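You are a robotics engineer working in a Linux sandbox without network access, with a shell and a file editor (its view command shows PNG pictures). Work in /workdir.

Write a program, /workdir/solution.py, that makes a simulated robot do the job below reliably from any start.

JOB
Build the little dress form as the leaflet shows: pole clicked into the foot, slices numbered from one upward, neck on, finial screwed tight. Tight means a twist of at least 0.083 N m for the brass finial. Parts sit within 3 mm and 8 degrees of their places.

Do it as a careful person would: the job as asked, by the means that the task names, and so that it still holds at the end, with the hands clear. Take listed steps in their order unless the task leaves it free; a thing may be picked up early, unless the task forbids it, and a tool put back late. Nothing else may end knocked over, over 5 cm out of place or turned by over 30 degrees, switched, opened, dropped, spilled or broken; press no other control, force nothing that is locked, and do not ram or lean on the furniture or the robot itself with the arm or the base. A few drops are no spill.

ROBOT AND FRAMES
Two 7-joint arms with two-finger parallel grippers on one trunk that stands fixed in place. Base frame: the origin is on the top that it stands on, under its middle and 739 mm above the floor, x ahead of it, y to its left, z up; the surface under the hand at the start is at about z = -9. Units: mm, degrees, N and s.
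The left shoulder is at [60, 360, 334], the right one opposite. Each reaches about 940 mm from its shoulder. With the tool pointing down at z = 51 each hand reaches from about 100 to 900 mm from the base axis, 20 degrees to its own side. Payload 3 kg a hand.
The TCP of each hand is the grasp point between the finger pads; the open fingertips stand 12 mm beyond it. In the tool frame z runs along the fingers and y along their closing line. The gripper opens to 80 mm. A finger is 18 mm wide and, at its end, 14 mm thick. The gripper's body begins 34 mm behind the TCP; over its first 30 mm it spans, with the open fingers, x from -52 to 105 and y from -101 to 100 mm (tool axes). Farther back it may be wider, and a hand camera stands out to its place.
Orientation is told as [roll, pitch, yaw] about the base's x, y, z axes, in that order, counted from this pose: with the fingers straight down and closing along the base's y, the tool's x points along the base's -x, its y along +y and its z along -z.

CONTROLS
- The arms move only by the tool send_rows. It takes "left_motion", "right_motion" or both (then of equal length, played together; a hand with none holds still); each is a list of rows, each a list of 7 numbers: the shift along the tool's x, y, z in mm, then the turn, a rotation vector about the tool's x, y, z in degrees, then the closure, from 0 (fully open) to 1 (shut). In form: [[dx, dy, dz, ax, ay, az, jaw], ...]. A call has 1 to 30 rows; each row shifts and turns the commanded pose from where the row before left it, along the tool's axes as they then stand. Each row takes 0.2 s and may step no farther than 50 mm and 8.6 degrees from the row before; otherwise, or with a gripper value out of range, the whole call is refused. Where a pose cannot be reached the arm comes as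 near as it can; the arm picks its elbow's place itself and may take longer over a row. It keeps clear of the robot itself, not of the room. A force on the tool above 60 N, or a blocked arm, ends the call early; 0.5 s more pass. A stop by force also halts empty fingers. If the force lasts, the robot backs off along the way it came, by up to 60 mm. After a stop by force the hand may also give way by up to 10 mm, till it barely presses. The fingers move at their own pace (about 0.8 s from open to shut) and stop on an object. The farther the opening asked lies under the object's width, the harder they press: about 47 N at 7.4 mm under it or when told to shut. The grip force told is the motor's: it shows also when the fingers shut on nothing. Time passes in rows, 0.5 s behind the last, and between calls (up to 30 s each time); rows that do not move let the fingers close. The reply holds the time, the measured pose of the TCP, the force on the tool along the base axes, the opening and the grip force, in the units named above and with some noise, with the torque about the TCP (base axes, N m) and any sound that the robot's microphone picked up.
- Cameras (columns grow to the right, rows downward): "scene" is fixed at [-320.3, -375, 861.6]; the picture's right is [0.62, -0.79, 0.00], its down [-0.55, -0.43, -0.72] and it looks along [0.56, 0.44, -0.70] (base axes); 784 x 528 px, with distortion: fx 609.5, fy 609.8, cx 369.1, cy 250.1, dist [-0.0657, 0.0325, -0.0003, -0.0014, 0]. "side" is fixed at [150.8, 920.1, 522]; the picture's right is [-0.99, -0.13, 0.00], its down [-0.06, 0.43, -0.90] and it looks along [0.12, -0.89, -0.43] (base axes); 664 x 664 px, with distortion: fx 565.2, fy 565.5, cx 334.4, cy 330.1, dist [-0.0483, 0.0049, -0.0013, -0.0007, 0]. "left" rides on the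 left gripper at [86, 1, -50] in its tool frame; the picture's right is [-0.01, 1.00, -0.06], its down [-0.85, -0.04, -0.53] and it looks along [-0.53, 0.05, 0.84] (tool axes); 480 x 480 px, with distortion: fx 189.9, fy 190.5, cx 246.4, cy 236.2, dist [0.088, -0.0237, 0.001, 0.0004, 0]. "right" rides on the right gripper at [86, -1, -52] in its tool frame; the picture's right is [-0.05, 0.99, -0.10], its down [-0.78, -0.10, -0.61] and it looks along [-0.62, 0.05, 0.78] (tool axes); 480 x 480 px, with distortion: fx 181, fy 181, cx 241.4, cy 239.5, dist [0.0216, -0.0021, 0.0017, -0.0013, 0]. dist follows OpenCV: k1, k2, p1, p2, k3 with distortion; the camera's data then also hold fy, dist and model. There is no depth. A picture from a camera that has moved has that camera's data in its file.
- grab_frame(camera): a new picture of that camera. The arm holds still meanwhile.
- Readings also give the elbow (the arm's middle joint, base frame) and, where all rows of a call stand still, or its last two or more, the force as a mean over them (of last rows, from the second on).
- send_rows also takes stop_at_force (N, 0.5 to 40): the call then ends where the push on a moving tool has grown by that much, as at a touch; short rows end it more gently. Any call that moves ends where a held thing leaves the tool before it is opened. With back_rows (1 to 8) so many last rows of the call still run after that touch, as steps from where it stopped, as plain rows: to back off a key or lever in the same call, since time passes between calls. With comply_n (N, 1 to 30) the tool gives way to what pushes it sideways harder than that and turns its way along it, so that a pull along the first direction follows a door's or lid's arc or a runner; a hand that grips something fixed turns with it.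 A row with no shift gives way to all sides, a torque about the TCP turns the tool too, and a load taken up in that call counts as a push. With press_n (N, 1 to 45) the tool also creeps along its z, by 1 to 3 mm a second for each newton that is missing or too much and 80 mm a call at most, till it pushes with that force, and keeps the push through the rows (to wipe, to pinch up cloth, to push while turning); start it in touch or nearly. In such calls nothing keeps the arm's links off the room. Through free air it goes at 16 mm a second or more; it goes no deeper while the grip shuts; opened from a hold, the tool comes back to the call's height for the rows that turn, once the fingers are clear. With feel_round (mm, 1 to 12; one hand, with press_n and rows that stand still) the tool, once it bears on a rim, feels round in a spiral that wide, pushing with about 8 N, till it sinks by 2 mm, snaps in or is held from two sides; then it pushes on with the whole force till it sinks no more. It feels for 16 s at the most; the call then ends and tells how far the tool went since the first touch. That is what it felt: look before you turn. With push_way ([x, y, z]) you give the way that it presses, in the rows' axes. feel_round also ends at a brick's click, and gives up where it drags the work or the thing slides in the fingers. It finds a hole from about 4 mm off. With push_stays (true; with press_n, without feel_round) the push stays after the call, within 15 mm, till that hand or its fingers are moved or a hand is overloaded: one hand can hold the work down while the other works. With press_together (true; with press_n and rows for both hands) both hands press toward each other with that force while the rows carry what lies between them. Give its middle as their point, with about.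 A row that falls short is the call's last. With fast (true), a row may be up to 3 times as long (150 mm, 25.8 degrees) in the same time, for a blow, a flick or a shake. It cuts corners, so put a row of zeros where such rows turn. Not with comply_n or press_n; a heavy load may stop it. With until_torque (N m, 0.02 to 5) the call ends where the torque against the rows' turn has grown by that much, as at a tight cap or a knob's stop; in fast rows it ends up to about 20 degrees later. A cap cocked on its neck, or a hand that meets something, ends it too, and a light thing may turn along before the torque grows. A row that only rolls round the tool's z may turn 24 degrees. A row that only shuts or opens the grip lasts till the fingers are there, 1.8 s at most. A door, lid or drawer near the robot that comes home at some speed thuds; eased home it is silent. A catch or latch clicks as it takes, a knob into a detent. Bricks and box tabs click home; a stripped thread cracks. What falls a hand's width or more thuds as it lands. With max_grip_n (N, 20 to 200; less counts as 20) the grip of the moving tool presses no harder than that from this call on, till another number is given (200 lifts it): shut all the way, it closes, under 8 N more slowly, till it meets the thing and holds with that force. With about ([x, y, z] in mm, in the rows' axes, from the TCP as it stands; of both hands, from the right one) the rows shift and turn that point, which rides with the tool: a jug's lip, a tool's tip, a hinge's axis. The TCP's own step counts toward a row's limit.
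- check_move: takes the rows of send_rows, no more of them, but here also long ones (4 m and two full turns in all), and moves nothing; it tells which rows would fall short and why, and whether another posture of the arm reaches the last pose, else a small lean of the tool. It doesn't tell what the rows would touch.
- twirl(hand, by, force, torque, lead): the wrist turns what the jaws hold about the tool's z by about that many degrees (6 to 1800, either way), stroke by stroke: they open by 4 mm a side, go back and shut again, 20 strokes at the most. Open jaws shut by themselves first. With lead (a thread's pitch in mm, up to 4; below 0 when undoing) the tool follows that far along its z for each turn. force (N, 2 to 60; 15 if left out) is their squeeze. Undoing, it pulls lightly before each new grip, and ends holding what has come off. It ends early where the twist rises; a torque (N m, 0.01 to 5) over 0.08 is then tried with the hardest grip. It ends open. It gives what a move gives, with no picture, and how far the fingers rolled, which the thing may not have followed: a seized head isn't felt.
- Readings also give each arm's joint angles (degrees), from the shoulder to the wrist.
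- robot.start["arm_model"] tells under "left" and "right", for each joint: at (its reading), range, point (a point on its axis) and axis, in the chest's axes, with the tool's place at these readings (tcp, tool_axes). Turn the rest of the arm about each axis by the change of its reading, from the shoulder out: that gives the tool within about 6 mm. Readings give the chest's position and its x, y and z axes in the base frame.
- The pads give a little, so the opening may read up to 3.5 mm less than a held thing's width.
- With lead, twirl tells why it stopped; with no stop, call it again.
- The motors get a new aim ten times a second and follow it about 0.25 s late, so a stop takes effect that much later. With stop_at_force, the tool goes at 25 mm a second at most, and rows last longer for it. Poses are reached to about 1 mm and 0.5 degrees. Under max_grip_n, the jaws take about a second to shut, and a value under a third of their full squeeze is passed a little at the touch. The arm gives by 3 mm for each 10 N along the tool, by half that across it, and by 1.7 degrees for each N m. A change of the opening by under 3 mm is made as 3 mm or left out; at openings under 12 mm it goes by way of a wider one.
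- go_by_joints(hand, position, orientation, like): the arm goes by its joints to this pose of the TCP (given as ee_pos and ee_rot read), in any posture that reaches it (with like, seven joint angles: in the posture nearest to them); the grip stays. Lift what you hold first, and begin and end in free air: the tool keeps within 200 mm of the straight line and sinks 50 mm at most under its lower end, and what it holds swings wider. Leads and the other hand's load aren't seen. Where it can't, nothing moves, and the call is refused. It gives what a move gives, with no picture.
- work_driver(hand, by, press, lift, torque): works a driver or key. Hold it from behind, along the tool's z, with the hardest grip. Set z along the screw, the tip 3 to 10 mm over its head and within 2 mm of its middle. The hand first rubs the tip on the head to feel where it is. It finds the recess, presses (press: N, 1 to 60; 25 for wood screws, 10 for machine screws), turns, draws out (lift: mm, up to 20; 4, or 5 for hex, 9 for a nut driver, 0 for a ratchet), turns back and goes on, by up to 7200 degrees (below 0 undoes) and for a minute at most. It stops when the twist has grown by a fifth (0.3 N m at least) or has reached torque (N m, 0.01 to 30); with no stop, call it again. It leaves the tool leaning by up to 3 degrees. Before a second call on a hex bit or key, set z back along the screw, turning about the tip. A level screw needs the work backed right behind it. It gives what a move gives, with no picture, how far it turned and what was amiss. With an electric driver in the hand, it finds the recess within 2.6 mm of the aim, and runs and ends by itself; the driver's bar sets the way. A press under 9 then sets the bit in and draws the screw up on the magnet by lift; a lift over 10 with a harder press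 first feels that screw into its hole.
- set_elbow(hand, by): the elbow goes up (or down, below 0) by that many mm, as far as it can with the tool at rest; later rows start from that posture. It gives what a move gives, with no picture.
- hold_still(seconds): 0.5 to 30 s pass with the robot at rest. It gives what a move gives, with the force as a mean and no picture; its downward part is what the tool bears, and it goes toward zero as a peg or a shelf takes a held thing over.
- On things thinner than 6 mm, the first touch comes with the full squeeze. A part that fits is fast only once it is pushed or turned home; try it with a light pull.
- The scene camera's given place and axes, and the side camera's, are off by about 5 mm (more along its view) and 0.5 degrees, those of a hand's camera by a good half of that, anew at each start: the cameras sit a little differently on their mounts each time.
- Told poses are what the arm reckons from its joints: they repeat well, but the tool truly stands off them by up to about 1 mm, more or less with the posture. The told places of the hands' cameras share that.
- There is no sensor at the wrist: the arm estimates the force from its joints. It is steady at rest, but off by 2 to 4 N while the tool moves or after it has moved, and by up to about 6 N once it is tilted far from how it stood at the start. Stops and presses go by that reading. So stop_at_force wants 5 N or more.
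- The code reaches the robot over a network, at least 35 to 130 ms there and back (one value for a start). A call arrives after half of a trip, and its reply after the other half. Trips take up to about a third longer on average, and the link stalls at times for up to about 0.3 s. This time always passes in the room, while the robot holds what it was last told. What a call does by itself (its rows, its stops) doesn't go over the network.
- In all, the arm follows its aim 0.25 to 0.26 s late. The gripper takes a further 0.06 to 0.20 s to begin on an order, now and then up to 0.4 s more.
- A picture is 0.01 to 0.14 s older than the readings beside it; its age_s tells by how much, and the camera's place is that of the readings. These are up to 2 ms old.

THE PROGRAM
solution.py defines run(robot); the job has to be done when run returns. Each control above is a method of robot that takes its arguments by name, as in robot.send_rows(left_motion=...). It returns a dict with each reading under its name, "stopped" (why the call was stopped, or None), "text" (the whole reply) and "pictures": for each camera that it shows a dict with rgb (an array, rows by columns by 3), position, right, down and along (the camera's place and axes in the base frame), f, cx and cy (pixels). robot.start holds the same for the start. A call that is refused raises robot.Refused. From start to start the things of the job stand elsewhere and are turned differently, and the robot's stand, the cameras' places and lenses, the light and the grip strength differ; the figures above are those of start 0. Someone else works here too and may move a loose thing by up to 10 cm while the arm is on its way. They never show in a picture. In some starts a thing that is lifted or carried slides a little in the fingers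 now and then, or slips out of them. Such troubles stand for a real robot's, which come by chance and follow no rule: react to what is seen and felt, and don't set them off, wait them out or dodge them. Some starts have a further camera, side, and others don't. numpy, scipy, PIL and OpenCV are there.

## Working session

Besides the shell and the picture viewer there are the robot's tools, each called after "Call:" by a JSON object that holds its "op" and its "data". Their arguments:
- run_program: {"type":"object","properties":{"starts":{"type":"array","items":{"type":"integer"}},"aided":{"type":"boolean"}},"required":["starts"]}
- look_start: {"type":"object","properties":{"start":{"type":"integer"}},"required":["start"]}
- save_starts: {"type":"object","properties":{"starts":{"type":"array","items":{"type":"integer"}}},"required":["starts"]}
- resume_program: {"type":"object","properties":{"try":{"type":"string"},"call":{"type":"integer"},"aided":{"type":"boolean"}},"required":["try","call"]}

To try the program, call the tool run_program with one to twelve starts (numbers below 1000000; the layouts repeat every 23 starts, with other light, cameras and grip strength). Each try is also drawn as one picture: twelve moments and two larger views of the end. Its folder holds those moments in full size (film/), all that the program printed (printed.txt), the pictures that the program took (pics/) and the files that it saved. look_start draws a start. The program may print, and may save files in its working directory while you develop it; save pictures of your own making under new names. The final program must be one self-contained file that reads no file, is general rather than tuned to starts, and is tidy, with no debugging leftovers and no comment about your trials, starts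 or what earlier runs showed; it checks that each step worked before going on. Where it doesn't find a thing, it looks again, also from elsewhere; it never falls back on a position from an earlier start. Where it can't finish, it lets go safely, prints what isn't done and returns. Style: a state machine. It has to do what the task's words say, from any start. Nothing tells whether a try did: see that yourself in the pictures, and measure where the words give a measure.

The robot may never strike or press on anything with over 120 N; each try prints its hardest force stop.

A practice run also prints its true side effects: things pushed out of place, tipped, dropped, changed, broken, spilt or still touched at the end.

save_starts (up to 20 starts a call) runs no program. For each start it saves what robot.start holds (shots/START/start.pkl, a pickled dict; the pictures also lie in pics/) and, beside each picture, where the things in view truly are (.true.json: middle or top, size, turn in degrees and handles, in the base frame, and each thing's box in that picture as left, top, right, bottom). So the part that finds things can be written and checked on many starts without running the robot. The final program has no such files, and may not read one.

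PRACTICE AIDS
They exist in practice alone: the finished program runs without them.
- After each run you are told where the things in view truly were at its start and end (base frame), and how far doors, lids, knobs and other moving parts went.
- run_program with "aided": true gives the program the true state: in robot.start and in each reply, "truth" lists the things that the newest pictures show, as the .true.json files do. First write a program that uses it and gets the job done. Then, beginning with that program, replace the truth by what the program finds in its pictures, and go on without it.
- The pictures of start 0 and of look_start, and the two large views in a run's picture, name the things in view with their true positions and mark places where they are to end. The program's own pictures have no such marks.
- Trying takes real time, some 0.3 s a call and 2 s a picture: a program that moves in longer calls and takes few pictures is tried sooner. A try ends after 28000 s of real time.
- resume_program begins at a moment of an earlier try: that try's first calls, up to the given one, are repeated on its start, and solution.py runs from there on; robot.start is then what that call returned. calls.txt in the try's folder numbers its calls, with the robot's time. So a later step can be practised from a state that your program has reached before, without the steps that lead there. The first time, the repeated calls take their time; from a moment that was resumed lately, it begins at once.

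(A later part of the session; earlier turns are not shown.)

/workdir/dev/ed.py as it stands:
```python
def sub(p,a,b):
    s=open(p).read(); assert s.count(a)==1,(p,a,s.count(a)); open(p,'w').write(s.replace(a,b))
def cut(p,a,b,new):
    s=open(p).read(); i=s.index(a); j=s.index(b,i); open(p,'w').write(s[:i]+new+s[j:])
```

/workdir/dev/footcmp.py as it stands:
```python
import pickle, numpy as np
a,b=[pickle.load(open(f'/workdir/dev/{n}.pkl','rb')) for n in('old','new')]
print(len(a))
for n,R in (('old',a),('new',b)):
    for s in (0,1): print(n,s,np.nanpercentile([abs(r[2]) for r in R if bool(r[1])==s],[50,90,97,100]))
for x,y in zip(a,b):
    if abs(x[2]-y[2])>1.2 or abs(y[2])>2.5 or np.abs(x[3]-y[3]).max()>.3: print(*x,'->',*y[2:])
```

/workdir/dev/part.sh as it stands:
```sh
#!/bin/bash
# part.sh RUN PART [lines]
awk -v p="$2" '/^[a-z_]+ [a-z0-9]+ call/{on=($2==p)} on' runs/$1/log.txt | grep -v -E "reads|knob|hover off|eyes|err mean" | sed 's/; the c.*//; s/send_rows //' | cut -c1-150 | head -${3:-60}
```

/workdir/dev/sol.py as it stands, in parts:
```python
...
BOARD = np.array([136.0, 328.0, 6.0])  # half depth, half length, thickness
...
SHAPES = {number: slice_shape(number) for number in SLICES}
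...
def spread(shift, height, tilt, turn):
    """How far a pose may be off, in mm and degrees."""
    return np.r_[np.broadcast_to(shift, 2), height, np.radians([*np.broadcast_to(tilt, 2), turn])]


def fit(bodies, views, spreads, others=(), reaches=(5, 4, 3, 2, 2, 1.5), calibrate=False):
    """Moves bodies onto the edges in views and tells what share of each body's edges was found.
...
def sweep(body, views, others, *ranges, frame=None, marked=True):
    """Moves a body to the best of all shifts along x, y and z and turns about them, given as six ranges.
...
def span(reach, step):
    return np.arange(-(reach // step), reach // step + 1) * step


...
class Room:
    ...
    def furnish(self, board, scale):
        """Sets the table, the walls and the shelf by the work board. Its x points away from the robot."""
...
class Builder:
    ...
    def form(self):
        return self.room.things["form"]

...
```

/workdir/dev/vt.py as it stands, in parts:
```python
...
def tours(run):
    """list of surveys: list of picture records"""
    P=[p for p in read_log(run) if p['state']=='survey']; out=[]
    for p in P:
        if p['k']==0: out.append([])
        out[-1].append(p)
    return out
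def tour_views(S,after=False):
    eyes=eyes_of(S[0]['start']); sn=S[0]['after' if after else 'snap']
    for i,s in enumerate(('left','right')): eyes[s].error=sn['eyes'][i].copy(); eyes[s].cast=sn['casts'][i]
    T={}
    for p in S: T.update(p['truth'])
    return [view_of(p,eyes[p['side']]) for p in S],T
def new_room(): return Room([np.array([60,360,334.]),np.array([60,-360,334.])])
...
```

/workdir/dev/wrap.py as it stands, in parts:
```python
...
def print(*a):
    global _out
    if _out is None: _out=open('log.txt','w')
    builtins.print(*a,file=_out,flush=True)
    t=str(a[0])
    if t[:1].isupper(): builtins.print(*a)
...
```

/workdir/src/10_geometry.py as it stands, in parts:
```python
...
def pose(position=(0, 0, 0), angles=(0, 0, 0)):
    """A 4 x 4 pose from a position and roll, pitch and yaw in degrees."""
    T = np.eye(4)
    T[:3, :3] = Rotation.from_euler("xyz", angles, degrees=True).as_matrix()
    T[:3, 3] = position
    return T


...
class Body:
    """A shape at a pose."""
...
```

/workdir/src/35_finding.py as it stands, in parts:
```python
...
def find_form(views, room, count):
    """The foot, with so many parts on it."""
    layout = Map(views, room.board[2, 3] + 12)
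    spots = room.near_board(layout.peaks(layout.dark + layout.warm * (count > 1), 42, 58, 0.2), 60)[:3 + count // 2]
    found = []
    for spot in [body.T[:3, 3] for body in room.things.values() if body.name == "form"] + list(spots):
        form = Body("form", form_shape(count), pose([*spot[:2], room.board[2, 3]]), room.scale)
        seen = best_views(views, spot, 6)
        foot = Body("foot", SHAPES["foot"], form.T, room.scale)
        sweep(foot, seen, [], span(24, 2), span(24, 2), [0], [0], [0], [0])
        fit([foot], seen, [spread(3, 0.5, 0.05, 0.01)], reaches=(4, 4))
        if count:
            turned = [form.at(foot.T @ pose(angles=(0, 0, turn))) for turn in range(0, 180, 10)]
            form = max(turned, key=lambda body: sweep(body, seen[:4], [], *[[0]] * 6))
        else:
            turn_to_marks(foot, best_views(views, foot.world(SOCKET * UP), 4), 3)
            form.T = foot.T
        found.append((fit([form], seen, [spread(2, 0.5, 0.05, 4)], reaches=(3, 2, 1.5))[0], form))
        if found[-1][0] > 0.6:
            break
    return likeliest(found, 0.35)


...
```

```bash
cd /workdir && dev/part.sh 061_start1082 neck 60 | grep -v "load [2-9]"; echo ....; dev/part.sh 061_start1076 3 30; echo ....; dev/part.sh 061_start1075 6 40 | grep -v '!'; echo ....; dev/part.sh 061_start1081 neck 50 | grep -v '!'
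```

```text
fetch neck call 276 pic 64 t 454.3
   recognise neck 0.98
   load 1 0.81 [ -2.33   0.18 -12.78]
   held right [ -2.33   0.18 -12.78] [  0.4  -1.2 179.2] w 29.5 tool [420.8 210.1  79.3] [   0.1   -0.2 -144.2]
line_up neck call 286 pic 66 t 470.4
   load 1 0.77 [ -2.22   0.14 -12.66]
   form 0.67 tip 0.72 [ 0.34 -0.21  0.13]
   held right [ -2.22   0.14 -12.66] [   0.2   -0.5 -179.7] w 29.5 tool [321.  -90.  242.6] [   0.5   -0.7 -161. ]
lower neck call 289 pic 67 t 474.8
   lowered 28.0 [0. 0.] off [0.22 0.19]
inspect neck call 291 pic 67 t 478.4
   mounted neck 0.62 [0.27 0.05 3.23]
INSPECT: the neck is not to be seen in its place
recover neck call 294 pic 68 t 480.9
survey neck call 297 pic 68 t 485.4
SURVEY: the leaflet is not in sight
recover neck call 320 pic 78 t 527.7
survey neck call 322 pic 78 t 537.1
   guess neck [209.46 215.42  11.43] [0.35, 0.4]
   guess finial [204.67 214.35  19.25] [0.84, 0.64]
   guess neck [ 596.76 -400.87    3.31] [0.08, 0.0]
   guess neck [ 164.94 -285.71   14.99] [0.17, 0.35]
   guess neck [ 112.33 -249.18    2.62] [0.19, 0.36]
   guess neck [ 156.29 -247.02   12.81] [0.2, 0.29]
   mounted neck 0.83 [-0.34  0.3  -0.57]
....
fetch 3 call 85 pic 22 t 158.0
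   recognise 3 0.83
   ! 91 ['stopped in row 7 (right hand): the force on the tool changed by as much as was asked; the ']
   load 1 0.96 [  5.93  -0.22 -14.27]
   held right [  5.93  -0.22 -14.27] [ -7.5 -35.4  12.1] w 52.5 tool [124.1 -41.2  67. ] [ 0.1 35.9 27.7]
line_up 3 call 95 pic 24 t 171.5
   load 1 0.9 [  5.89  -0.2  -14.29]
   form 0.87 tip 0.77 [0.24 0.19 0.04]
   held right [  5.89  -0.2  -14.29] [ -7.4 -35.1  12.3] w 52.3 tool [333.4  16.8 241.2] [ 0.1 35.9 54.9]
lower 3 call 99 pic 25 t 177.0
   lowered 31.8 [0. 0.] off [-0.21  0.09]
inspect 3 call 101 pic 25 t 180.7
   ! 102 ['heard: thud']
   mounted 3 0.61 [-0.45  0.31  6.09]
INSPECT: slice 3 is not to be seen in its place
recover 3 call 104 pic 26 t 183.5
survey 3 call 107 pic 26 t 187.3
   slice 1 [0.84 0.58 0.45]
   slice 7 [0.83 0.93 0.95]
   slice 4 [0.95 0.92 0.97]
   slice 5 [0.78 0.92 0.85]
   slice 6 [0.93 0.9  0.98]
   slice 6 [0.9  0.5  0.91]
   slice 8 [0.92 0.83 0.96]
   guess 3 [  56.76 -112.73   -3.28] [0.15, 0.27]
   guess neck [307.03 333.64   8.8 ] [0.39, 0.45]
   guess finial [306.68 331.18  16.04] [0.8, 0.73]
   guess neck [391.14 320.26  10.32] [0.95, 0.76]
   mounted 3 0.83 [-0.08  0.03  0.5 ]
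....
fetch 6 call 164 pic 34 t 254.3
   recognise 6 0.91
   load 1 0.83 [ -1.21   0.74 -12.12]
   held left [ -1.21   0.74 -12.12] [  -0.2   -0.8 -179.9] w 52.8 tool [ 258.9 -206.7   74.7] [  -0.2   -0.1 -163.4]
line_up 6 call 175 pic 36 t 270.8
   load 1 0.8 [ -1.18   0.65 -12.12]
   form 0.82 tip 0.78 [-0.03  0.06  0.12]
   held left [ -1.18   0.65 -12.12] [   0.1   -0.8 -179.9] w 52.8 tool [326.1 -12.3 225.9] [ -0.2  -0.6 -71.4]
lower 6 call 178 pic 37 t 275.3
   lowered 10.3 [0. 0.] off [-0.03 -0.  ]
   lowered 11.0 [0. 0.] off [-0.13  0.46]
   lowered 9.9 [0.8 0. ] off [ 1.07 -0.04]
   lowered 10.8 [0.25 0.76] off [0.11 0.69]
   lowered 10.7 [-0.65  0.47] off [-0.29  0.29]
   lowered 9.9 [-0.65 -0.47] off [-0.98 -0.61]
   lowered 9.7 [ 0.25 -0.76] off [ 0.12 -0.71]
LOWER: slice 6 did not go onto the form
recover 6 call 211 pic 37 t 306.2
line_up 6 call 213 pic 37 t 309.0
   load 1 0.82 [ -1.18   0.65 -12.09]
   form 0.81 tip 0.80 [-0.14  0.03  0.11]
   held left [ -1.18   0.65 -12.09] [   0.1   -0.8 -179.9] w 52.8 tool [325.8 -12.2 226.1] [  0.   -0.8 -71.6]
lower 6 call 216 pic 38 t 311.9
   lowered 11.1 [0. 0.] off [0.08 0.26]
   lowered 11.0 [0. 0.] off [0.2  0.34]
   lowered 9.9 [1.21 0.7 ] off [ 0.8  -0.26]
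   lowered 38.3 [-0.29  1.37] off [0.49 1.04]
inspect 6 call 231 pic 38 t 328.4
   mounted 6 0.9 [ 0.   -0.75  0.71]
....
fetch neck call 231 pic 49 t 354.6
   recognise neck 0.95
   load 1 0.81 [ -2.19   0.34 -12.15]
   held left [ -2.19   0.34 -12.15] [ 0.9  0.1 87.9] w 27.7 tool [485.1 317.5  69.1] [ 0.8 14.2 83.1]
line_up neck call 242 pic 51 t 369.4
   held left [ -2.19   0.34 -12.15] [ 0.9  0.1 87.9] w 27.7 tool [485.1 317.5  69.1] [ 0.8 14.2 83.1]
set_down neck call 242 pic 51 t 369.4
   recognise neck 0.98
fetch neck call 249 pic 52 t 389.7
   recognise neck 0.93
   load 1 0.83 [ -1.18   0.32 -12.04]
   held left [ -1.18   0.32 -12.04] [-0.4  1.6  0.1] w 27.7 tool [332.7 225.5  72.5] [   0.2   -0.1 -145.8]
line_up neck call 259 pic 54 t 402.9
   load 1 0.75 [ -0.69   0.43 -12.31]
   load 2 0.72 [ -0.7    0.41 -12.3 ]
   form 0.63 tip 0.68 [ 0.13 -0.08  0.25]
   held left [ -0.69   0.43 -12.31] [-0.5  1.3 -1.5] w 27.5 tool [290.5 -12.2 224.1] [  0.3  -1.5 -92.8]
lower neck call 263 pic 55 t 408.8
   lowered 10.9 [0. 0.] off [0.24 0.19]
   lowered 10.8 [0. 0.] off [ 0.22 -0.17]
   lowered 10.3 [1.21 0.7 ] off [0.94 0.97]
   lowered 11.0 [-0.29  1.37] off [-0.33  0.82]
   lowered 10.4 [-1.39  0.15] off [-1.27  0.57]
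   lowered 10.7 [-0.57 -1.28] off [-0.37 -1.07]
   lowered 10.1 [ 1.04 -0.94] off [ 0.44 -1.33]
LOWER: the neck did not go onto the form
recover neck call 292 pic 55 t 435.1
line_up neck call 294 pic 55 t 437.8
   load 1 0.78 [ -0.93   0.38 -12.45]
   form 0.70 tip 0.65 [0.23 0.   0.18]
   held left [ -0.93   0.38 -12.45] [ -0.4   1.4 -12.6] w 27.5 tool [290.2 -12.2 224.7] [  0.1  -1.4 -82. ]
lower neck call 297 pic 56 t 440.1
   lowered 26.5 [0. 0.] off [-0.18 -0.14]
inspect neck call 299 pic 56 t 443.6
   mounted neck 0.66 [-0.49  0.25 -1.11]
```

```bash
cd /workdir && python3 - <<'E'
exec(open('/workdir/dev/ed.py').read())
sub('src/35_finding.py','''            form.T = foot.T
        sweep(form, [view], others, span(1.5, 0.5)''','''            form.T = foot.T
            sweep(form, [view], others, span(1.5, 0.5)''')
E
./py new < dev/footyaw.py; python3 dev/footcmp.py; ./py <<'E'
T=tours('061_start1082')
for S in T:
    V,_=tour_views(S,True); room=new_room(); room.furnish(S[0]['after']['board'],S[0]['after']['scale'])
    out=[]
    for beyond in (28, 40, 16, 52, 64, 76, 88):
        sheet = Body("sheet", SHAPES["sheet"], room.board @ pose(BOARD * [1, 0, -1] * room.scale + [beyond, 0, 0]))
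        sweep(sheet, V, [], span(6, 3), [0], [0], [0], [0], span(9, 0.75))
        sweep(sheet, V, [], span(6, 3), span(198, 3), [0], [0], [0], span(1.5, 0.75))
        out.append((round(float(fit([sheet], V, [spread(5, 1, (0.05, 1), 2)])[0]),2),sheet.T[:2,3].round().tolist()))
    old=Body('sheet',SHAPES['sheet'],T[0][0]['after']['things']['leaflet'][0].copy())
    print(S[0]['call'],out,'from known',fit([old], V, [spread(5, 1, (0.05, 1), 2)]).round(2))
E
```

```text
135
old 0 [0.6  1.7  2.28 4.3 ]
old 1 [ 0.3    2.06  53.604 53.9  ]
new 0 [0.6  1.6  2.04 4.3 ]
new 1 [0.3   0.7   1.148 3.9  ]
1014 0 -3.0 [395.5 -52.4] 0 -> -3.0 [395.5 -52.4] 0
1014 37 -3.5 [395.4 -52.7] 0.89 -> -3.5 [395.4 -52.7] 0.89
1015 0 2.1 [367.8 105.6] 0 -> -0.2 [367.8 105.6] 0
1068 0 4.3 [329.3 -15.3] 0 -> 4.3 [329.3 -15.3] 0
1068 38 3.9 [328.9 -15.7] 0.92 -> 3.9 [328.9 -15.7] 0.92
1072 39 53.9 [357.2 130.8] 0.93 -> -0.4 [357.1 130.9] 0.93
1072 77 53.8 [357.1 130.9] 0.94 -> -0.5 [357.1 131. ] 0.94
1072 115 53.6 [357.4 130.9] 0.94 -> -0.8 [357.4 131. ] 0.94
1072 182 52.9 [356.8 131.8] 0.97 -> 0.7 [356.9 131.8] 0.97
1072 226 52.9 [356.8 131.5] 0.97 -> -0.5 [356.9 131.5] 0.97
7 [(0.85, [530.0, -165.0]), (0.3, [557.0, -165.0]), (0.85, [530.0, -165.0]), (0.28, [540.0, -203.0]), (0.3, [552.0, -165.0]), (0.26, [559.0, -165.0]), (0.25, [594.0, -171.0])] from known [0.86]
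219 [(0.9, [530.0, -165.0]), (0.27, [537.0, -153.0]), (0.9, [530.0, -165.0]), (0.27, [537.0, -153.0]), (0.31, [560.0, -165.0]), (0.31, [561.0, -165.0]), (0.2, [578.0, -162.0])] from known [0.89]
300 [(0.63, [537.0, -166.0]), (0.33, [561.0, -165.0]), (0.42, [543.0, -166.0]), (0.32, [551.0, -164.0]), (0.33, [552.0, -164.0]), (0.18, [576.0, -162.0]), (0.21, [586.0, -163.0])] from known [0.92]
326 [(0.95, [530.0, -165.0]), (0.3, [556.0, -164.0]), (0.95, [530.0, -165.0]), (0.27, [563.0, -167.0]), (0.32, [554.0, -164.0]), (0.28, [559.0, -163.0]), (0.25, [589.0, -167.0])] from known [0.95]
```

```bash
cd /workdir && ls && wc -l src/*.py && cat dev/final.sh dev/deploy.sh && grep -n "def find_leaflet" -A70 src/*.py
```

```text
__pycache__
dev
pics
py
runs
shots
solution.py
src
start0
tr.py
    16 src/00_head.py
   205 src/10_geometry.py
    90 src/20_shapes.py
   227 src/30_views.py
   455 src/35_finding.py
   123 src/40_kinematics.py
   334 src/50_room.py
   228 src/55_grips.py
   338 src/60_job.py
  2016 total
#!/bin/sh
cd /workdir
python3 - <<'P'
import glob,re
t=''.join(open(f).read() for f in sorted(glob.glob('src/*.py')))
t=''.join(l for l in t.splitlines(True) if 'DEBUG' not in l)
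t=re.sub(r'\n{4,}','\n\n\n',t).rstrip()+'\n'
open('solution.py','w').write(t)
P
python3 -m py_compile solution.py && wc -l solution.py; grep -n "open(\|truth\|DEBUG\|pickle" solution.py
#!/bin/sh
cd /workdir; cat src/*.py dev/wrap.py "$@" > solution.py; python3 -m py_compile solution.py && wc -l solution.py
src/35_finding.py:173:def find_leaflet(views, room):
src/35_finding.py-174-    """The leaflet stands beyond the board. Other edges run like its foot, so it has to fit well all round."""
src/35_finding.py-175-    found = []
src/35_finding.py-176-    for beyond in (28, 40, 16, 52, 64, 76, 88):
src/35_finding.py-177-        sheet = Body("sheet", SHAPES["sheet"], room.board @ pose(BOARD * [1, 0, -1] * room.scale + [beyond, 0, 0]))
src/35_finding.py-178-        sweep(sheet, views, [], span(6, 3), [0], [0], [0], [0], span(9, 0.75))
src/35_finding.py-179-        sweep(sheet, views, [], span(6, 3), span(198, 3), [0], [0], [0], span(1.5, 0.75))
src/35_finding.py-180-        found.append((fit([sheet], views, [spread(5, 1, (0.05, 1), 2)])[0], Body("leaflet", SHAPES["leaflet"], sheet.T)))
src/35_finding.py-181-        if found[-1][0] > 0.8:
src/35_finding.py-182-            break
src/35_finding.py-183-    return likeliest(found, 0.65)
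src/35_finding.py-184-
src/35_finding.py-185-
src/35_finding.py-186-def find_clutter(views, room):
src/35_finding.py-187-    """Low mounds over whatever large, warm-coloured things lie beside the board."""
src/35_finding.py-188-    layout = Map(views, room.table + 25)
src/35_finding.py-189-    beside = np.abs(apply(inv(room.board), layout.points)[..., 1]) < 630
src/35_finding.py-190-    mounds = []
src/35_finding.py-191-    for patch in layout.patches(layout.bulk(layout.warm * beside, 55)):
src/35_finding.py-192-        rim = cv2.convexHull(patch[:, :2].astype(np.float32))[:, 0]
src/35_finding.py-193-        mounds.append(Body("clutter", Shape([Solid(np.c_[rim, np.zeros(len(rim))], np.c_[
src/35_finding.py-194-            0.55 * rim + 0.45 * patch[:, :2].mean(0), np.full(len(rim), 95)])]), pose((0, 0, room.table))))
src/35_finding.py-195-    return {("clutter", k): mound for k, mound in enumerate(mounds)}
src/35_finding.py-196-
src/35_finding.py-197-
src/35_finding.py-198-def likeliest(found, least):
src/35_finding.py-199-    share, body = max(found, key=lambda pair: pair[0], default=(0, None))
src/35_finding.py-200-    return body if share > least else None
src/35_finding.py-201-
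src/35_finding.py-202-
src/35_finding.py-203-def resting(name, spot, room, angles=(0, 0, 0)):
src/35_finding.py-204-    """A part so turned, with its middle over a spot and its lowest point on the floor."""
src/35_finding.py-205-    body = Body(name, SHAPES[name], pose(angles=angles), room.scale)
src/35_finding.py-206-    return body.at(moved(body.T, [*(spot - body.middle)[:2], room.floor(spot[None], rim=10)[0] - body.outline[:, 2].min()]))
src/35_finding.py-207-
src/35_finding.py-208-
src/35_finding.py-209-def find_slices(views, room, spots):
src/35_finding.py-210-    """The slices that lie face up at these spots, told apart by their numbers."""
src/35_finding.py-211-    scores, tried = np.zeros((len(spots), len(SLICES))), {}
src/35_finding.py-212-    for j, spot in enumerate(spots):
src/35_finding.py-213-        seen = best_views(views, spot, 5)
src/35_finding.py-214-        reads = [read_marks(view, SLICES, resting(1, spot, room).T, room.scale, 12, span(86, 8)) for view in seen[:3]]
src/35_finding.py-215-        likeness = np.array([np.mean([read[number][0] for read in reads] or 0) for number in SLICES])
src/35_finding.py-216-        for k in np.flatnonzero(likeness > max(0.45, likeness.max() - 0.12)):
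src/35_finding.py-217-            body = tried[j, k] = Body(SLICES[k], SHAPES[SLICES[k]], likeliest([read[SLICES[k]] for read in reads], 0), room.scale)
src/35_finding.py-218-            share = settle(body, seen, room)
src/35_finding.py-219-            if DEBUG and share > 0.5: print("   slice", body.name, np.array([likeness[k], share, shown(INK[body.name], body, seen[:3])]))
src/35_finding.py-220-            if share > 0.45 and shown(INK[body.name], body, seen[:3]) > 0.35:
src/35_finding.py-221-                scores[j, k] = 1 + likeness[k] + share
src/35_finding.py-222-    found = {}
src/35_finding.py-223-    for j, k in zip(*linear_sum_assignment(scores, maximize=True)):
src/35_finding.py-224-        if scores[j, k] and all(flat_gap(tried[j, k].T, other.T) > 25 for other in found.values()):
src/35_finding.py-225-            found[SLICES[k]] = tried[j, k]
src/35_finding.py-226-    return found
src/35_finding.py-227-
src/35_finding.py-228-
src/35_finding.py-229-def tumbled(name, spot, room):
src/35_finding.py-230-    """A slice, the neck or the finial in all the ways that it may have come to rest at a spot."""
src/35_finding.py-231-    leans = {"neck": [(0, 0), (180, 0), (95, 0), (0, 95)], "finial": [(0, 0), (0, 90), (0, 116)]}.get(
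src/35_finding.py-232-        name, [(0, 0), (22, 0), (0, 18), (180, 0), (202, 0), (180, 18)])
src/35_finding.py-233-    return [resting(name, spot, room, (*lean, yaw)) for lean in leans for yaw in range(0, 360 if sum(lean) % 180 else 180, 15)]
src/35_finding.py-234-
src/35_finding.py-235-
src/35_finding.py-236-def best_guess(guesses, views, room):
src/35_finding.py-237-    """Fits the most promising of many guesses at how a part lies at one spot, and gives the best with how well it fits."""
src/35_finding.py-238-    seen = best_views(views, guesses[0].middle, 6)
src/35_finding.py-239-    others = [body for body in room.others(guesses[0].name) if body.gap(guesses[0].middle[None])[0] < 90]
src/35_finding.py-240-    guesses = sorted(guesses, key=lambda body: -sweep(body, seen[:4], others, span(12, 2), span(12, 2), *[[0]] * 4,
src/35_finding.py-241-                                                      frame=pose(body.middle), marked=body.name not in SLICES))
src/35_finding.py-242-    found = []
src/35_finding.py-243-    for upright in (True, False):
```

```bash
cd /workdir && cat src/00_head.py src/50_room.py
```

```text
"""Builds the little dress form: foot, pole, eight slices, neck and finial."""
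from enum import Enum, auto
from functools import cache, cached_property
from itertools import islice, product
from typing import NamedTuple

import cv2
import numpy as np
from numpy.linalg import inv, norm
from scipy.optimize import linear_sum_assignment
from scipy.sparse.csgraph import dijkstra
from scipy.spatial import ConvexHull
from scipy.spatial.distance import cdist
from scipy.spatial.transform import Rotation


# ---------------------------------------------------------------- the room and the ways through it

class Trouble(Exception):
    """A step did not go as it should."""


def block(name, xs, ys, zs, T=np.eye(4)):
    return Body(name, Shape([Solid(corners(xs, ys, zs))]), T)


class Room:
    """What is known of everything that the arms have to keep clear of."""

    GIVE = 3.0  # surfaces count as this much lower, so that fingertips may come down close to them

    def __init__(self, shoulders):
        self.things = {}
        self.table, self.board, self.scale = 0.0, None, 1.0
        self.plates = [(shoulder + [-30, 0, -333], (132, 98)) for shoulder in shoulders]
        post = Shape([Solid(disc(55, -20, 16), disc(52, 64, 16)),
                      Solid(corners([-115, 66], [-28, 28], [86, 101]), disc(32, 64, 16)),
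                      Solid(disc(20, 100, 16), disc(20, 700, 16) - [150, 0, 0])])
        base = Shape([Solid(disc(104, -333, 32), disc(104, -185, 32), disc(75, -155, 32))])
        self.stand = [Body("stand", post, np.eye(4))] + [Body("stand", base, pose(shoulder)) for shoulder in shoulders] + [
            block("plate", [-a, a], [-b, b], [-20, -self.GIVE], pose(top)) for top, (a, b) in self.plates]
        self.around = [block("bench", [100, 800], [-700, 700], [-20, 195]),
                       Body("bench", Shape([Solid(corners([500, 800], [-700, 700], [195]),
                                                  corners([550, 800], [-700, 700], [275]))]), np.eye(4)),
                       block("wall", [-800, 800], [-900, -490], [-20, 1200]),
                       block("shelf", [330, 900], [-900, 900], [790, 1200])]

    def furnish(self, board, scale):
        """Sets the table, the walls and the shelf by the work board. Its x points away from the robot."""
        self.board, self.scale, self.table = board, scale, board[2, 3] - BOARD[2] * scale
        depth, length = BOARD[:2] * scale
        self.around = [block("table", [-900, 900], [-1200, 1200], [-200, -BOARD[2] * scale - self.GIVE], board),
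                       block("board", [-depth, depth], [-length, length], [-20, -self.GIVE], board),
                       block("wall", [-900, 900], [-1200, -635], [-20, 1200], board),
                       block("wall", [350, 900], [-1200, 1200], [-20, 1200], board),
                       block("shelf", [20, 900], [-1200, 1200], [795, 1200], board)]

    def others(self, name):
        return [body for other, body in self.things.items() if other != name]

    def over_board(self, points, rim):
        return (np.abs(apply(inv(self.board), points)[..., :2]) < BOARD[:2] * self.scale + rim).all(-1)

    def near_board(self, points, rim):
        return points[self.over_board(points, rim)]

    def floor(self, points, rim=3.0):
        """The height of the table, board or plate under each point, their rims taken so much farther out."""
        heights = np.full(points.shape[:-1], self.table)
        heights[self.over_board(points, rim)] = self.board[2, 3]
        for top, size in self.plates:
            heights[(np.abs(points - top)[..., :2] < np.add(size, rim)).all(-1)] = top[2]
        return heights

    def gaps(self, middles, radii, skip=()):
        """The least gap between each set of balls and the room."""
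        bodies = self.stand + self.around + [body for name, body in self.things.items() if name not in skip]
        return np.min([body.gap(middles, radii).min(-1) for body in bodies], 0)


class Arm:
    """One arm: its readings, its moves, and the planning of them."""

    MARGIN = 16.0
    LIGHT, HARD = 20, 200  # limits of the squeeze, in N
    SWIVELS = (0, 20, -20, 40, -40, 60, -60)

    def __init__(self, side, link):
        self.side, self.link = side, link
        self.outward = 1 if side == "left" else -1
        start = link.readings
        chest = pose(start["chest position"])
        chest[:3, :3] = np.transpose(start["chest axes"])
        self.chain = Chain(start["arm_model"][side], chest)
        self.eye = Eye(start["pictures"][side], self.T)
        self.palm = palm_balls(self.eye.mount[:3, 3])
        self.aim, self.opening = self.T, 80.0
        self.held = None  # the body in the fingers, with its pose in the tool's frame
        self.room = self.other = None
        self.refused = []  # postures to which the robot has found no way
        self.park = tool_pose((480, 350 * self.outward, 450))
        self.park_q = self.chain.solve([self.park])[0][0]

    def reading(self, name):
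        return np.array(self.link.readings[f"{self.side}_{name}"], float)

    @property
    def T(self):
        return tool_pose(self.reading("ee_pos"), self.reading("ee_rot"))

    @property
    def q(self):
        return self.reading("joint angles")

    @property
    def width(self):
        return float(self.reading("width"))

    @property
    def gripping(self):
        return self.width > 6 and self.reading("finger_force") > 5

    @property
    def release(self):
        """The opening at which the fingers are clear of what they grip."""
        return min(80, self.width + (6 if self.held and by_wall(self.held) else 14))

    @property
    def stowed(self):
        return np.abs(self.q - self.park_q).max() < 10

    # planning

    def reluctance(self, body):
        """What it costs to use this arm rather than the other one."""
        return 1.5 * self.stowed + (body.T[1, 3] * self.outward < 0)

    def hand(self, opening=None):
        """Balls that cover the hand as it is, with its load, or else bare at a given opening."""
        groups = [finger_balls(self.width if opening is None else opening), self.palm]
        if self.held and opening is None:
            core = row_of(*self.held.world(np.outer([6, self.held.shape.height - 6], UP)), 12)
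            groups.append(balls((self.held.outline, 0), (core, 5)))
        return np.vstack(groups)

    def hand_gaps(self, tools, opening, skip=()):
        """The least gap between the bare hand and the room, for each tool pose."""
        hand = self.hand(opening)
        return self.room.gaps(apply_each(tools, hand[:, :3]), hand[:, 3], skip)

    def clearance(self, q, opening=None, skip=(), other_q=None):
        """The least gap between this arm and anything else, itself included, for each posture."""
        middles, radii, links = self.chain.cover(q, self.hand(opening))
        moving = links >= 2
        gaps = self.room.gaps(middles[:, moving], (radii + 8 * (links < 6))[moving], skip)
        other_q = self.other.q if other_q is None else other_q
        theirs, sizes, _ = self.other.chain.cover(other_q[None], HAND_ROUGH)
        apart = cdist(middles.reshape(-1, 3), theirs[0]).reshape(len(q), len(radii), -1) - radii[:, None] - sizes
        far, near = links >= 5, links <= 1
        own = norm(middles[:, far, None] - middles[:, None, near], axis=-1) - radii[far, None] - radii[near]
        return np.min([gaps, apart.min((1, 2)) - ROBOT_GAP, own.min((1, 2)) - ROBOT_GAP], 0)

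    def postures(self, paths, **options):
        """For each path of tool poses: the best posture at each pose, its least clearance, and the cost of the swivel.

        The arm comes to the first pose by its joints, and goes on from there in rows.
        """
        paths = np.asarray(paths)
        best = np.zeros((*paths.shape[:2], 7)), np.full(len(paths), -99.0), np.zeros(len(paths))
        merit = np.full(len(paths), -99.0)
        for swivel in self.SWIVELS:
            cost = abs(swivel) / 8
            todo = np.flatnonzero(merit < self.MARGIN + 4 - cost)
            if not len(todo):
                break
            steps = [self.chain.solve(paths[todo, 0], swivel)]
            for goals in paths[todo, 1:].swapaxes(0, 1):
                steps.append(self.chain.follow(steps[-1][0], goals))
            q, spare = np.stack([step[0] for step in steps], 1), np.min([step[1] for step in steps], 0)
            good = spare > 1.5
            for refused in self.refused:
                good &= (np.abs(q - refused)[..., 1:6].max(2) > 10).all(1)
            if good.any():
                todo, q, spare = todo[good], q[good], spare[good]
                gaps = self.clearance(q.reshape(-1, 7), **options).reshape(len(todo), -1).min(1)
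                worth = np.minimum(gaps, self.MARGIN + 4) - cost - np.maximum(8 - spare, 0)
                better = worth > merit[todo]
                merit[todo[better]] = worth[better]
                for store, values in zip(best, (q, gaps, np.full(len(todo), cost))):
                    store[todo[better]] = values[better]
        return best

    def roll_room(self, way):
        """By how many degrees the tool can roll where it stands, clockwise (way 1) or back (way -1)."""
        chain, turns = self.chain, np.arange(10, 300, 10)
        q = self.q + np.outer(way * turns, np.eye(7)[6]) * np.sign(chain.axes[6] @ chain.tool[:3, 2])
        free = (np.minimum(q - chain.low, chain.high - q)[:, 6] > 20) & (self.clearance(q, 50, ["form"]) > 5)
        return 10 * np.append(free, False).argmin()

    def stations(self, ends, breadth):
        """Clear postures over and around two end postures; a greater breadth gives more, and more varied ones."""
        chance, poses = np.random.default_rng(breadth), []
        for T in self.chain.forward(ends):
            inward, yaw = np.array([340 - T[0, 3], -T[1, 3], 0]), yaw_of(T @ DOWN)
            for rise, share in product((0, 50, 110, 180, 260), (0, 0.3, 0.65)):
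                if rise or share:
                    poses.append(moved(T if rise < 100 else tool_pose(T[:3, 3], (0, 0, yaw)), share * inward + [0, 0, rise]))
            for _ in range(40 * breadth):
                shift = chance.normal(0, 60, 3) + chance.random() * inward + [0, 0, chance.uniform(0, 260)]
                poses.append(tool_pose(T[:3, 3] + shift, (0, 0, yaw + chance.normal(0, 40))))
                poses.append(moved(T, chance.normal(0, 35, 3) + [0, 0, 30]))
        q, gaps, _ = self.postures(np.array([T for T in poses if T[2, 3] < 480])[:, None])
        return q[gaps > self.MARGIN, 0]

    def route(self, goal, barred, breadth=0):
        """Postures that lead from here to a goal posture with straight joint moves between them."""
        ends = np.array([self.q, goal])
        nodes = np.vstack([ends, self.stations(ends, breadth)])
        slack = np.minimum(self.clearance(nodes) - 3, self.MARGIN)
        costs = 25 + norm((nodes[:, None] - nodes) * [1, 1, 0.5, 1, 0.3, 0.3, 0.3], axis=-1)
        for a, b in barred:
            costs[np.ix_(np.abs(nodes - a).max(1) < 6, np.abs(nodes - b).max(1) < 6)] = np.inf
        checked = set()
        while len(checked) < 400:
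            lengths, before = dijkstra(costs, indices=0, return_predecessors=True)
            if np.isinf(lengths[1]):
                break
            path = [1]
            while path[0]:
                path.insert(0, before[path[0]])
            hops = set(zip(path, path[1:])) - checked
            if not hops:
                return nodes[path[1:]]
            for a, b in hops:
                share = np.linspace(0, 1, int(costs[a, b] / 2.5))
                least = np.minimum(slack[a] + 25 * share, slack[b] + 25 * (1 - share)).clip(max=self.MARGIN - 3)
                if (self.clearance(nodes[a] + share[:, None] * (nodes[b] - nodes[a])) < least).any():
                    costs[a, b] = np.inf
                checked.add((a, b))
        if breadth < 2:
            return self.route(goal, barred, breadth + 1)
        raise Trouble(f"no clear way for the {self.side} arm")

    # moving

    def travel(self, T, q=None):
        """Goes through free air to a tool pose."""
        if q is None:
            q, gaps, _ = self.postures([[T]])
            if gaps[0] < 3:
                raise Trouble(f"no room for the {self.side} arm")
            q = q[0, 0]
        barred = []
        while len(barred) < 8:
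            way = self.route(q, barred)
            for node, goal in zip(way, [*self.chain.forward(way)[:-1], T]):
                angles = Rotation.from_matrix((goal @ DOWN)[:3, :3]).as_euler("xyz", degrees=True)
                try:
                    reply = self.link.call("go_by_joints", hand=self.side, position=goal[:3, 3].tolist(),
                                           orientation=angles.tolist(), like=node.tolist())
                except self.link.robot.Refused:
                    barred.append((self.q, node))
                    break
                self.aim = self.T if reply["stopped"] else goal
                if reply["stopped"]:
                    raise Trouble(f"the {self.side} arm was stopped on its way: {reply['stopped']}")
            else:
                return
        self.refused.append(q)
        raise Trouble(f"the {self.side} arm was refused its way")

    def rows(self, rows, **options):
        """Sends rows of shift and turn at the present opening, and tells whether they were stopped or fell short."""
        jaw = 1 - self.opening / 80
        for first in range(0, len(rows), 30):
            motion = [[*map(float, row), jaw] for row in rows[first:first + 30]]
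            reply = self.link.call("send_rows", **{f"{self.side}_motion": motion}, **options)
            if reply["stopped"] or "out of reach" in reply["text"]:
                self.aim = self.T
                return True
            for row in motion:
                self.aim = self.aim @ nudge(np.r_[row[:3], np.radians(row[3:6])])
        return False

    def slide(self, T, step=20.0, **options):
        """Goes straight to a tool pose, and tells whether it was stopped on the way."""
        shift, turn = np.split(between(self.aim, T), 2)
        count = int(max(norm(shift) / step, np.degrees(norm(turn)) / 6)) + 1
        turned = Rotation.from_rotvec(np.arange(count)[:, None] * turn / count)
        return self.rows(np.c_[turned.inv().apply(shift / count), np.tile(np.degrees(turn) / count, (count, 1))], **options)

    def rise(self, height, step=20.0, **options):
        return self.slide(moved(self.aim, (0, 0, height)), step, **options)

    def withdraw(self, height):
        """Goes up, unless the hand is over everything already."""
        if self.aim[2, 3] < 260:
            self.rise(height)

    def slide_exactly(self, T):
        """Goes straight to a tool pose, and tries again while the readings put the tool or its load beside it."""
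        point = self.held.T if self.held else np.eye(4)
        self.slide(T)
        for _ in range(2):
            if flat_gap(self.T @ point, T @ point) > 0.6:
                self.rise(3)
                self.slide(T)

    def roll(self, angle, step, axis=DOWN, **options):
        """Turns clockwise about the z of a pose in the tool's frame, and tells whether that was stopped."""
        shift, turn = np.split(between(np.eye(4), axis @ pose(angles=(0, 0, -np.sign(angle) * step)) @ inv(axis)), 2)
        return self.rows([np.r_[shift, np.degrees(turn)]] * int(abs(angle) / step), **options)

    def stow(self):
        if not self.stowed:
            self.travel(self.park, self.park_q)

    def set_jaws(self, opening, squeeze=HARD):
        self.opening = float(np.clip(opening, 0, 80))
        self.rows(np.zeros((3, 6)), max_grip_n=squeeze)

    def clasp(self, opening, squeeze):
        """Shuts the fingers lightly, and harder only once they have met something. Tells whether they have."""
        self.set_jaws(opening, self.LIGHT)
        if self.gripping and squeeze > self.LIGHT:
            self.set_jaws(opening, squeeze)
        return self.gripping

    def let_go(self):
        if self.gripping:
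            self.set_jaws(self.release)
        self.held = None

    def look(self, load=None):
        return View(self.link.robot.grab_frame(camera=self.side)["pictures"][self.side], self.eye, self.width, load)


class Link:
    """The robot, with its newest readings and the sounds that it has heard."""

    def __init__(self, robot):
        self.robot, self.readings, self.sounds = robot, dict(robot.start), ""

    def call(self, control, **arguments):
        reply = getattr(self.robot, control)(**arguments)
        self.readings.update(reply)
        self.sounds += str(reply.get("heard", ""))
        return reply
```

```bash
cd /workdir && cat src/55_grips.py
```

```text
# ---------------------------------------------------------------- choosing grips

class Hold(Enum):
    SIDES = auto()  # across the part
    SNUG = auto()   # across it, with the fingers barely open because there is little room beside it
    LOW = auto()    # across a slice's bottom edge, which needs room under it
    WALL = auto()   # with one fingertip's corner in a slice's hole and the other on its end


def taper(name):
    """By how much a slice narrows toward its top, at each side."""
    return SEAMS[name - 1][1] - SEAMS[name][1] if name in SLICES else 0


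def cross_grips(name, low):
    if name in SLICES:
        height, skews, shifts = (2.7, span(10, 10), span(21, 3)) if low else (7.5, span(30, 10), span(12, 12))
        ways = [((shift, 0, height), side + skew, abs(skew) / 2 + abs(shift) / 3)
                for side, skew, shift in product((0, 180), skews, shifts)]
    elif name == "pole":
        ways = [((0, 0, 136 - lower), turn, turn % 180 / 15 + lower / 9)
                for turn in range(0, 360, 90) for lower in range(0, 97, 12)]
    else:
        ways = [((0, 0, 7.5), turn, 0) for turn in range(0, 360, 15)]
    for (point, turn, cost), pitch in product(ways, span(162, 9)):
        pads = tool_pose(point, (0, 0, turn)) @ pose(angles=(0, pitch, 0))
        cost += np.interp(pitch, [-162, -135, -60, 0, 60, 153, 162], [140, 90, 24, 0, 10, 70, 100])
        yield pads, 2 * np.abs((SHAPES[name].outline - point) @ pads[:3, 1]).max(), cost


def wall_grips(name):
    narrowing = SEAMS[name][0] < SEAMS[name - 1][0]
    for flip, end, side, pitch in product((0, 180), (0, 180), (90, -90), np.outer((1, -1), np.arange(18, 46, 4.5)).flat):
        roll = 12 if narrowing != bool(flip) else 7
        width = (SHAPES[name].outline[:, 0].max() - HOLE[0]) / np.cos(np.radians(roll))
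        rim = pose(SLICE_HEIGHT / 2 * UP, (flip, 0, end)) @ pose((HOLE[0], 0, SLICE_HEIGHT / 2), (0, roll, 0))
        corner = tool_pose((width / 2, 0, -2.5), (0, 0, side)) @ pose((-3.2 / np.tan(np.radians(2 * pitch)), 0, 0), (0, pitch, 0))
        yield rim @ corner @ pose((9 * np.sign(pitch), 0, -6)), width, abs(pitch - 27) / 9


@cache
def grips(name, hold):
    """Ways to hold a part: the pads' poses in its frame, its widths between them, and how awkward each way is."""
    ways = wall_grips(name) if hold is Hold.WALL else cross_grips(name, hold is Hold.LOW)
    return [np.array(column) for column in zip(*ways)]


def finger_dip(room, tools, opening, rim=3.0):
    """How far the fingers at each tool pose would come below a hair's breadth over the floor."""
    fingers = np.vstack([finger_balls(opening), finger_balls(opening - 14)])
    middles = apply_each(tools, fingers[:, :3])
    return (room.floor(middles, rim) + 1.3 + fingers[:, 3] - middles[..., 2]).max(1).clip(min=0)


def reaches_under(body, tools):
    """Whether at each tool pose both fingertips come lower than a slice's underside, near its middle."""
    tips = body.local(apply_each(tools, corners(span(9, 3), [-body.breadth / 2, body.breadth / 2], [12])))
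    return ((tips[..., 2] < -2) & (np.abs(tips[..., 0]) < 13)).reshape(len(tools), -1, 2).any(1).all(1)


def way_down(tool):
    """The tool's poses from free air down to a grip."""
    lifted = moved(tool, (0, 0, 32))
    return [lifted @ pose((0, 0, -30)), lifted, tool]


class Grip(NamedTuple):
    arm: Arm
    hold: Hold
    pads: np.ndarray  # in the part's frame
    opening: float
    q: np.ndarray  # the posture in free air over the part
    direct: bool   # whether the part can go straight onto the form with it

    def tool(self, body):
        tool = body.T @ self.pads @ PAD
        return moved(tool, (0, 0, finger_dip(self.arm.room, tool[None], self.opening)[0]))


def mount_ways(arm, form, held):
    """For each way round that a held part fits the form: the tool's poses to look from, at the entry, and at depth."""
    entry = SOCKET if held.name == "pole" else TIP
    depth = 3 if held.name == "finial" else min(26 + held.T[2, 3] - tilt_of(held.T) / 4,
                                                 (entry - SEATS[held.name] - 1) * form.scale)
    aside = held.shape.outline[:, 0].max() + 24
    ways = []
    for turn in range(0, 360, 30 if held.name == "finial" else 180):
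        tool = form.T @ pose((0, 0, entry * form.scale), (0, 0, turn)) @ inv(held.T)
        back = tool[:3, :3] @ arm.eye.mount[:3, 3] * [-1, -1, 0]
        ways.append([moved(tool, aside * back / norm(back) + [0, 0, 14]), tool, moved(tool, (0, 0, -depth))])
    return ways


def strain(gaps, costs):
    """What it costs to take ways with these clearances."""
    return np.where(gaps > 3, costs + np.maximum(8 - gaps, 0) / 2, np.inf)


def mount_costs(arm, form, loads, opening):
    """How awkward it is to put a part on the form, for each way that the hand may hold it."""
    fitting = [can_mount(held) for held in loads]
    if not any(fitting):
        return np.inf
    ways = np.array([mount_ways(arm, form, held) for held in loads])
    _, gaps, costs = arm.postures(ways.reshape(-1, 3, 4, 4), opening=opening, other_q=arm.other.park_q)
    return np.where(fitting, strain(gaps, costs).reshape(len(loads), -1).min(1), np.inf)


def by_wall(held):
    return held.name in SLICES and abs(held.T[1, 0]) > 0.85


def can_mount(held):
    """A slice's hole must be free, and the finial has to be turned, so it must lie along the tool."""
    return not by_wall(held) and held.T[2, 2] < -np.cos(np.radians(4 if held.name == "finial" else 75))


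def choose_grip(arms, room, body, hold, shunned=()):
    """The handiest grip on a part, if possible one with which it can go straight onto the form; None if there is none."""
    pads, widths, costs = grips(body.name, hold)
    skip = [body.name] if hold is Hold.WALL else []
    pads = pads.copy()
    pads[:, :3, 3] *= body.scale
    widths = widths * body.scale
    openings = widths.round(1) + 5 if hold in (Hold.WALL, Hold.SNUG) else np.minimum(np.ceil(widths / 4 + 3) * 4, 80)
    tools = body.T @ pads @ PAD
    slants = np.degrees(np.arccos(-tools[:, 2, 2].clip(-1, 1)))
    costs = costs + slants / 12 + sum(8 * (np.abs(pads - grip.pads)[:, :3, :3].max((1, 2)) < 0.3) for grip in shunned)
    if hold is Hold.WALL:
        costs += 3 * (room.floor(tools[:, :3, 3]) < body.T[2, 3] - 3)  # an end that overhangs may tip away
    usable = (slants < 50) & (np.abs(tools[:, 2, 1]) < 0.4) & (widths < 74)
    batches = []
    for opening in np.unique(openings[usable]):
        which = np.flatnonzero(usable & (openings == opening))
        dips = finger_dip(room, tools[which], opening, rim=5.5 if hold is Hold.LOW else 3)
        tools[which, 2, 3] += dips
        costs[which] += dips ** 2 / 3
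        deep = reaches_under(body, tools[which]) if hold is Hold.LOW else dips < (1 if skip else 6.5)
        for arm in arms:
            clear = which[deep & (arm.hand_gaps(tools[which], opening, skip) > 3)]
            clear = clear[np.argsort(costs[clear])]
            batches += [(costs[clear[k]] + arm.reluctance(body), arm, opening, clear[k:k + 16]) for k in range(0, len(clear), 16)]
    best, least = None, np.inf
    for bound, arm, opening, which in sorted(batches, key=lambda batch: batch[0]):
        if bound > least - 2:
            break
        q, gaps, swivels = arm.postures([way_down(tool) for tool in tools[which]], opening=opening, skip=skip,
                                        other_q=arm.other.park_q)
        totals = arm.reluctance(body) + costs[which] + strain(gaps, swivels)
        fair = totals < least
        if fair.any():
            loads = [body.at(inv(tool) @ body.T) for tool in tools[which[fair]]]
            onward = np.full(len(which), np.inf)
            onward[fair] = mount_costs(arm, room.things["form"], loads, opening)
            totals += np.minimum(onward, 20)
            k = totals.argmin()
            if totals[k] < least:
                best, least = Grip(arm, hold, pads[which[k]], opening, q[k, 0], np.isfinite(onward[k])), totals[k]
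    return best


def cheapest(arm, ways, costs, opening):
    """Of ways that are each worth a cost, the best that an arm can take: its cost, its number and its first posture."""
    order, best = np.argsort(costs), (np.inf, None, None)
    order = order[arm.hand_gaps(np.array(ways)[order, -1], opening) > 3]
    for which in np.split(order, range(24, len(order), 24)):
        if not len(which) or costs[which[0]] > best[0] - 2:
            break
        q, gaps, swivels = arm.postures([ways[k] for k in which], opening=opening)
        totals = np.take(costs, which) + strain(gaps, swivels)
        if totals.min() < best[0]:
            best = totals.min(), which[totals.argmin()], q[totals.argmin(), 0]
    return best


def resting_places(arm, room, ledge):
    """Poses from which the hand's load could go straight onto the form, each with a cost. On a ledge, half a slice overhangs."""
    if arm.held.name == "pole":
        return [(room.things["holder"].T @ pose(4 * UP, (0, 0, turn)), 0) for turn in (0, 180)]
    if ledge:
        depth, length = BOARD[:2] * room.scale - 5
        places = [pose(spot) for spot in corners([depth, -depth], span(length - 30, 30), [0])]
        places += [pose(spot, (0, 0, 90)) for spot in corners(span(depth - 25, 20), [length, -length], [0])]
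    else:
        places = [pose(spot) for spot in corners(span(80, 40), span(270, 45), [0])]
    places = room.board @ places
    spots = places[:, :3, 3]
    space = np.min([body.gap(spots + 8 * UP) for body in room.things.values()], 0)
    cramp = np.maximum(130 - room.gaps(spots[:, None] + 140 * UP, np.zeros(1)), 0)
    cramp += 3 * np.maximum(75 - space, 0) + norm(spots - arm.T[:3, 3], axis=1) / 5 + 1000 * (space < 48)
    handy = (k for k in np.argsort(cramp)
             if (grip := choose_grip((arm, arm.other), room, arm.held.at(places[k]), Hold.LOW if ledge else Hold.SIDES))
             and grip.direct)
    return [(places[k] @ pose(angles=(0, 0, turn)), cramp[k] / 10)
            for k in islice(handy, 8) for turn in range(0, 360, 180 if ledge else 45)]


def choose_rest(arm, room, ledge):
    """Where the hand can lay its load down as upright as may be: the tool's pose, and a posture over it.

    A part that is held the wrong way up is let go on its edge, leaning so that it topples onto its underside.
    Failing that, it is laid down as it hangs under the hand.
    """
    held, opening = arm.held, arm.release
    slant = np.degrees(np.arccos(-held.T[2, 2].clip(-1, 1)))
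    leans = [lean for lean in (0, 15, 28, 38, 48, 60, 70) if lean <= slant] + [slant] * int(slant > 70)
    tools, costs = [], []
    for (place, cost), lean in product(resting_places(arm, room, ledge), leans[:1] if held.name == "pole" else leans):
        axis = np.cross(UP, (place @ inv(held.T))[:3, 2])
        body = held.at(place.copy())
        body.T[:3, :3] = Rotation.from_rotvec(lean * axis / max(norm(axis), 1e-9), degrees=True).as_matrix() @ place[:3, :3]
        tool = moved(body.T, (place[2, 3] - body.outline[:, 2].min()) * UP) @ inv(held.T)
        for drop in (0, 8, 16, 26, 38, 52, 70) if tilt_of(tool) > 40 else (0,):
            tools.append(moved(tool, drop * UP))
            costs.append(cost + lean / 2 + 50 * (lean > 70) + drop / 2 + turn_between(arm.T, tool) / 60)
    tools = [moved(tool, dip * UP) for tool, dip in zip(tools, finger_dip(room, np.array(tools), opening))]
    _, k, q = cheapest(arm, [way_down(tool) for tool in tools], costs, opening)
    if k is None and ledge:
        return choose_rest(arm, room, False)
    if k is None:
        raise Trouble(f"no place to lay {title(held.name)} down")
    return tools[k], q


def title(name):
    return f"slice {name}" if name in SLICES else f"the {name}"
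```

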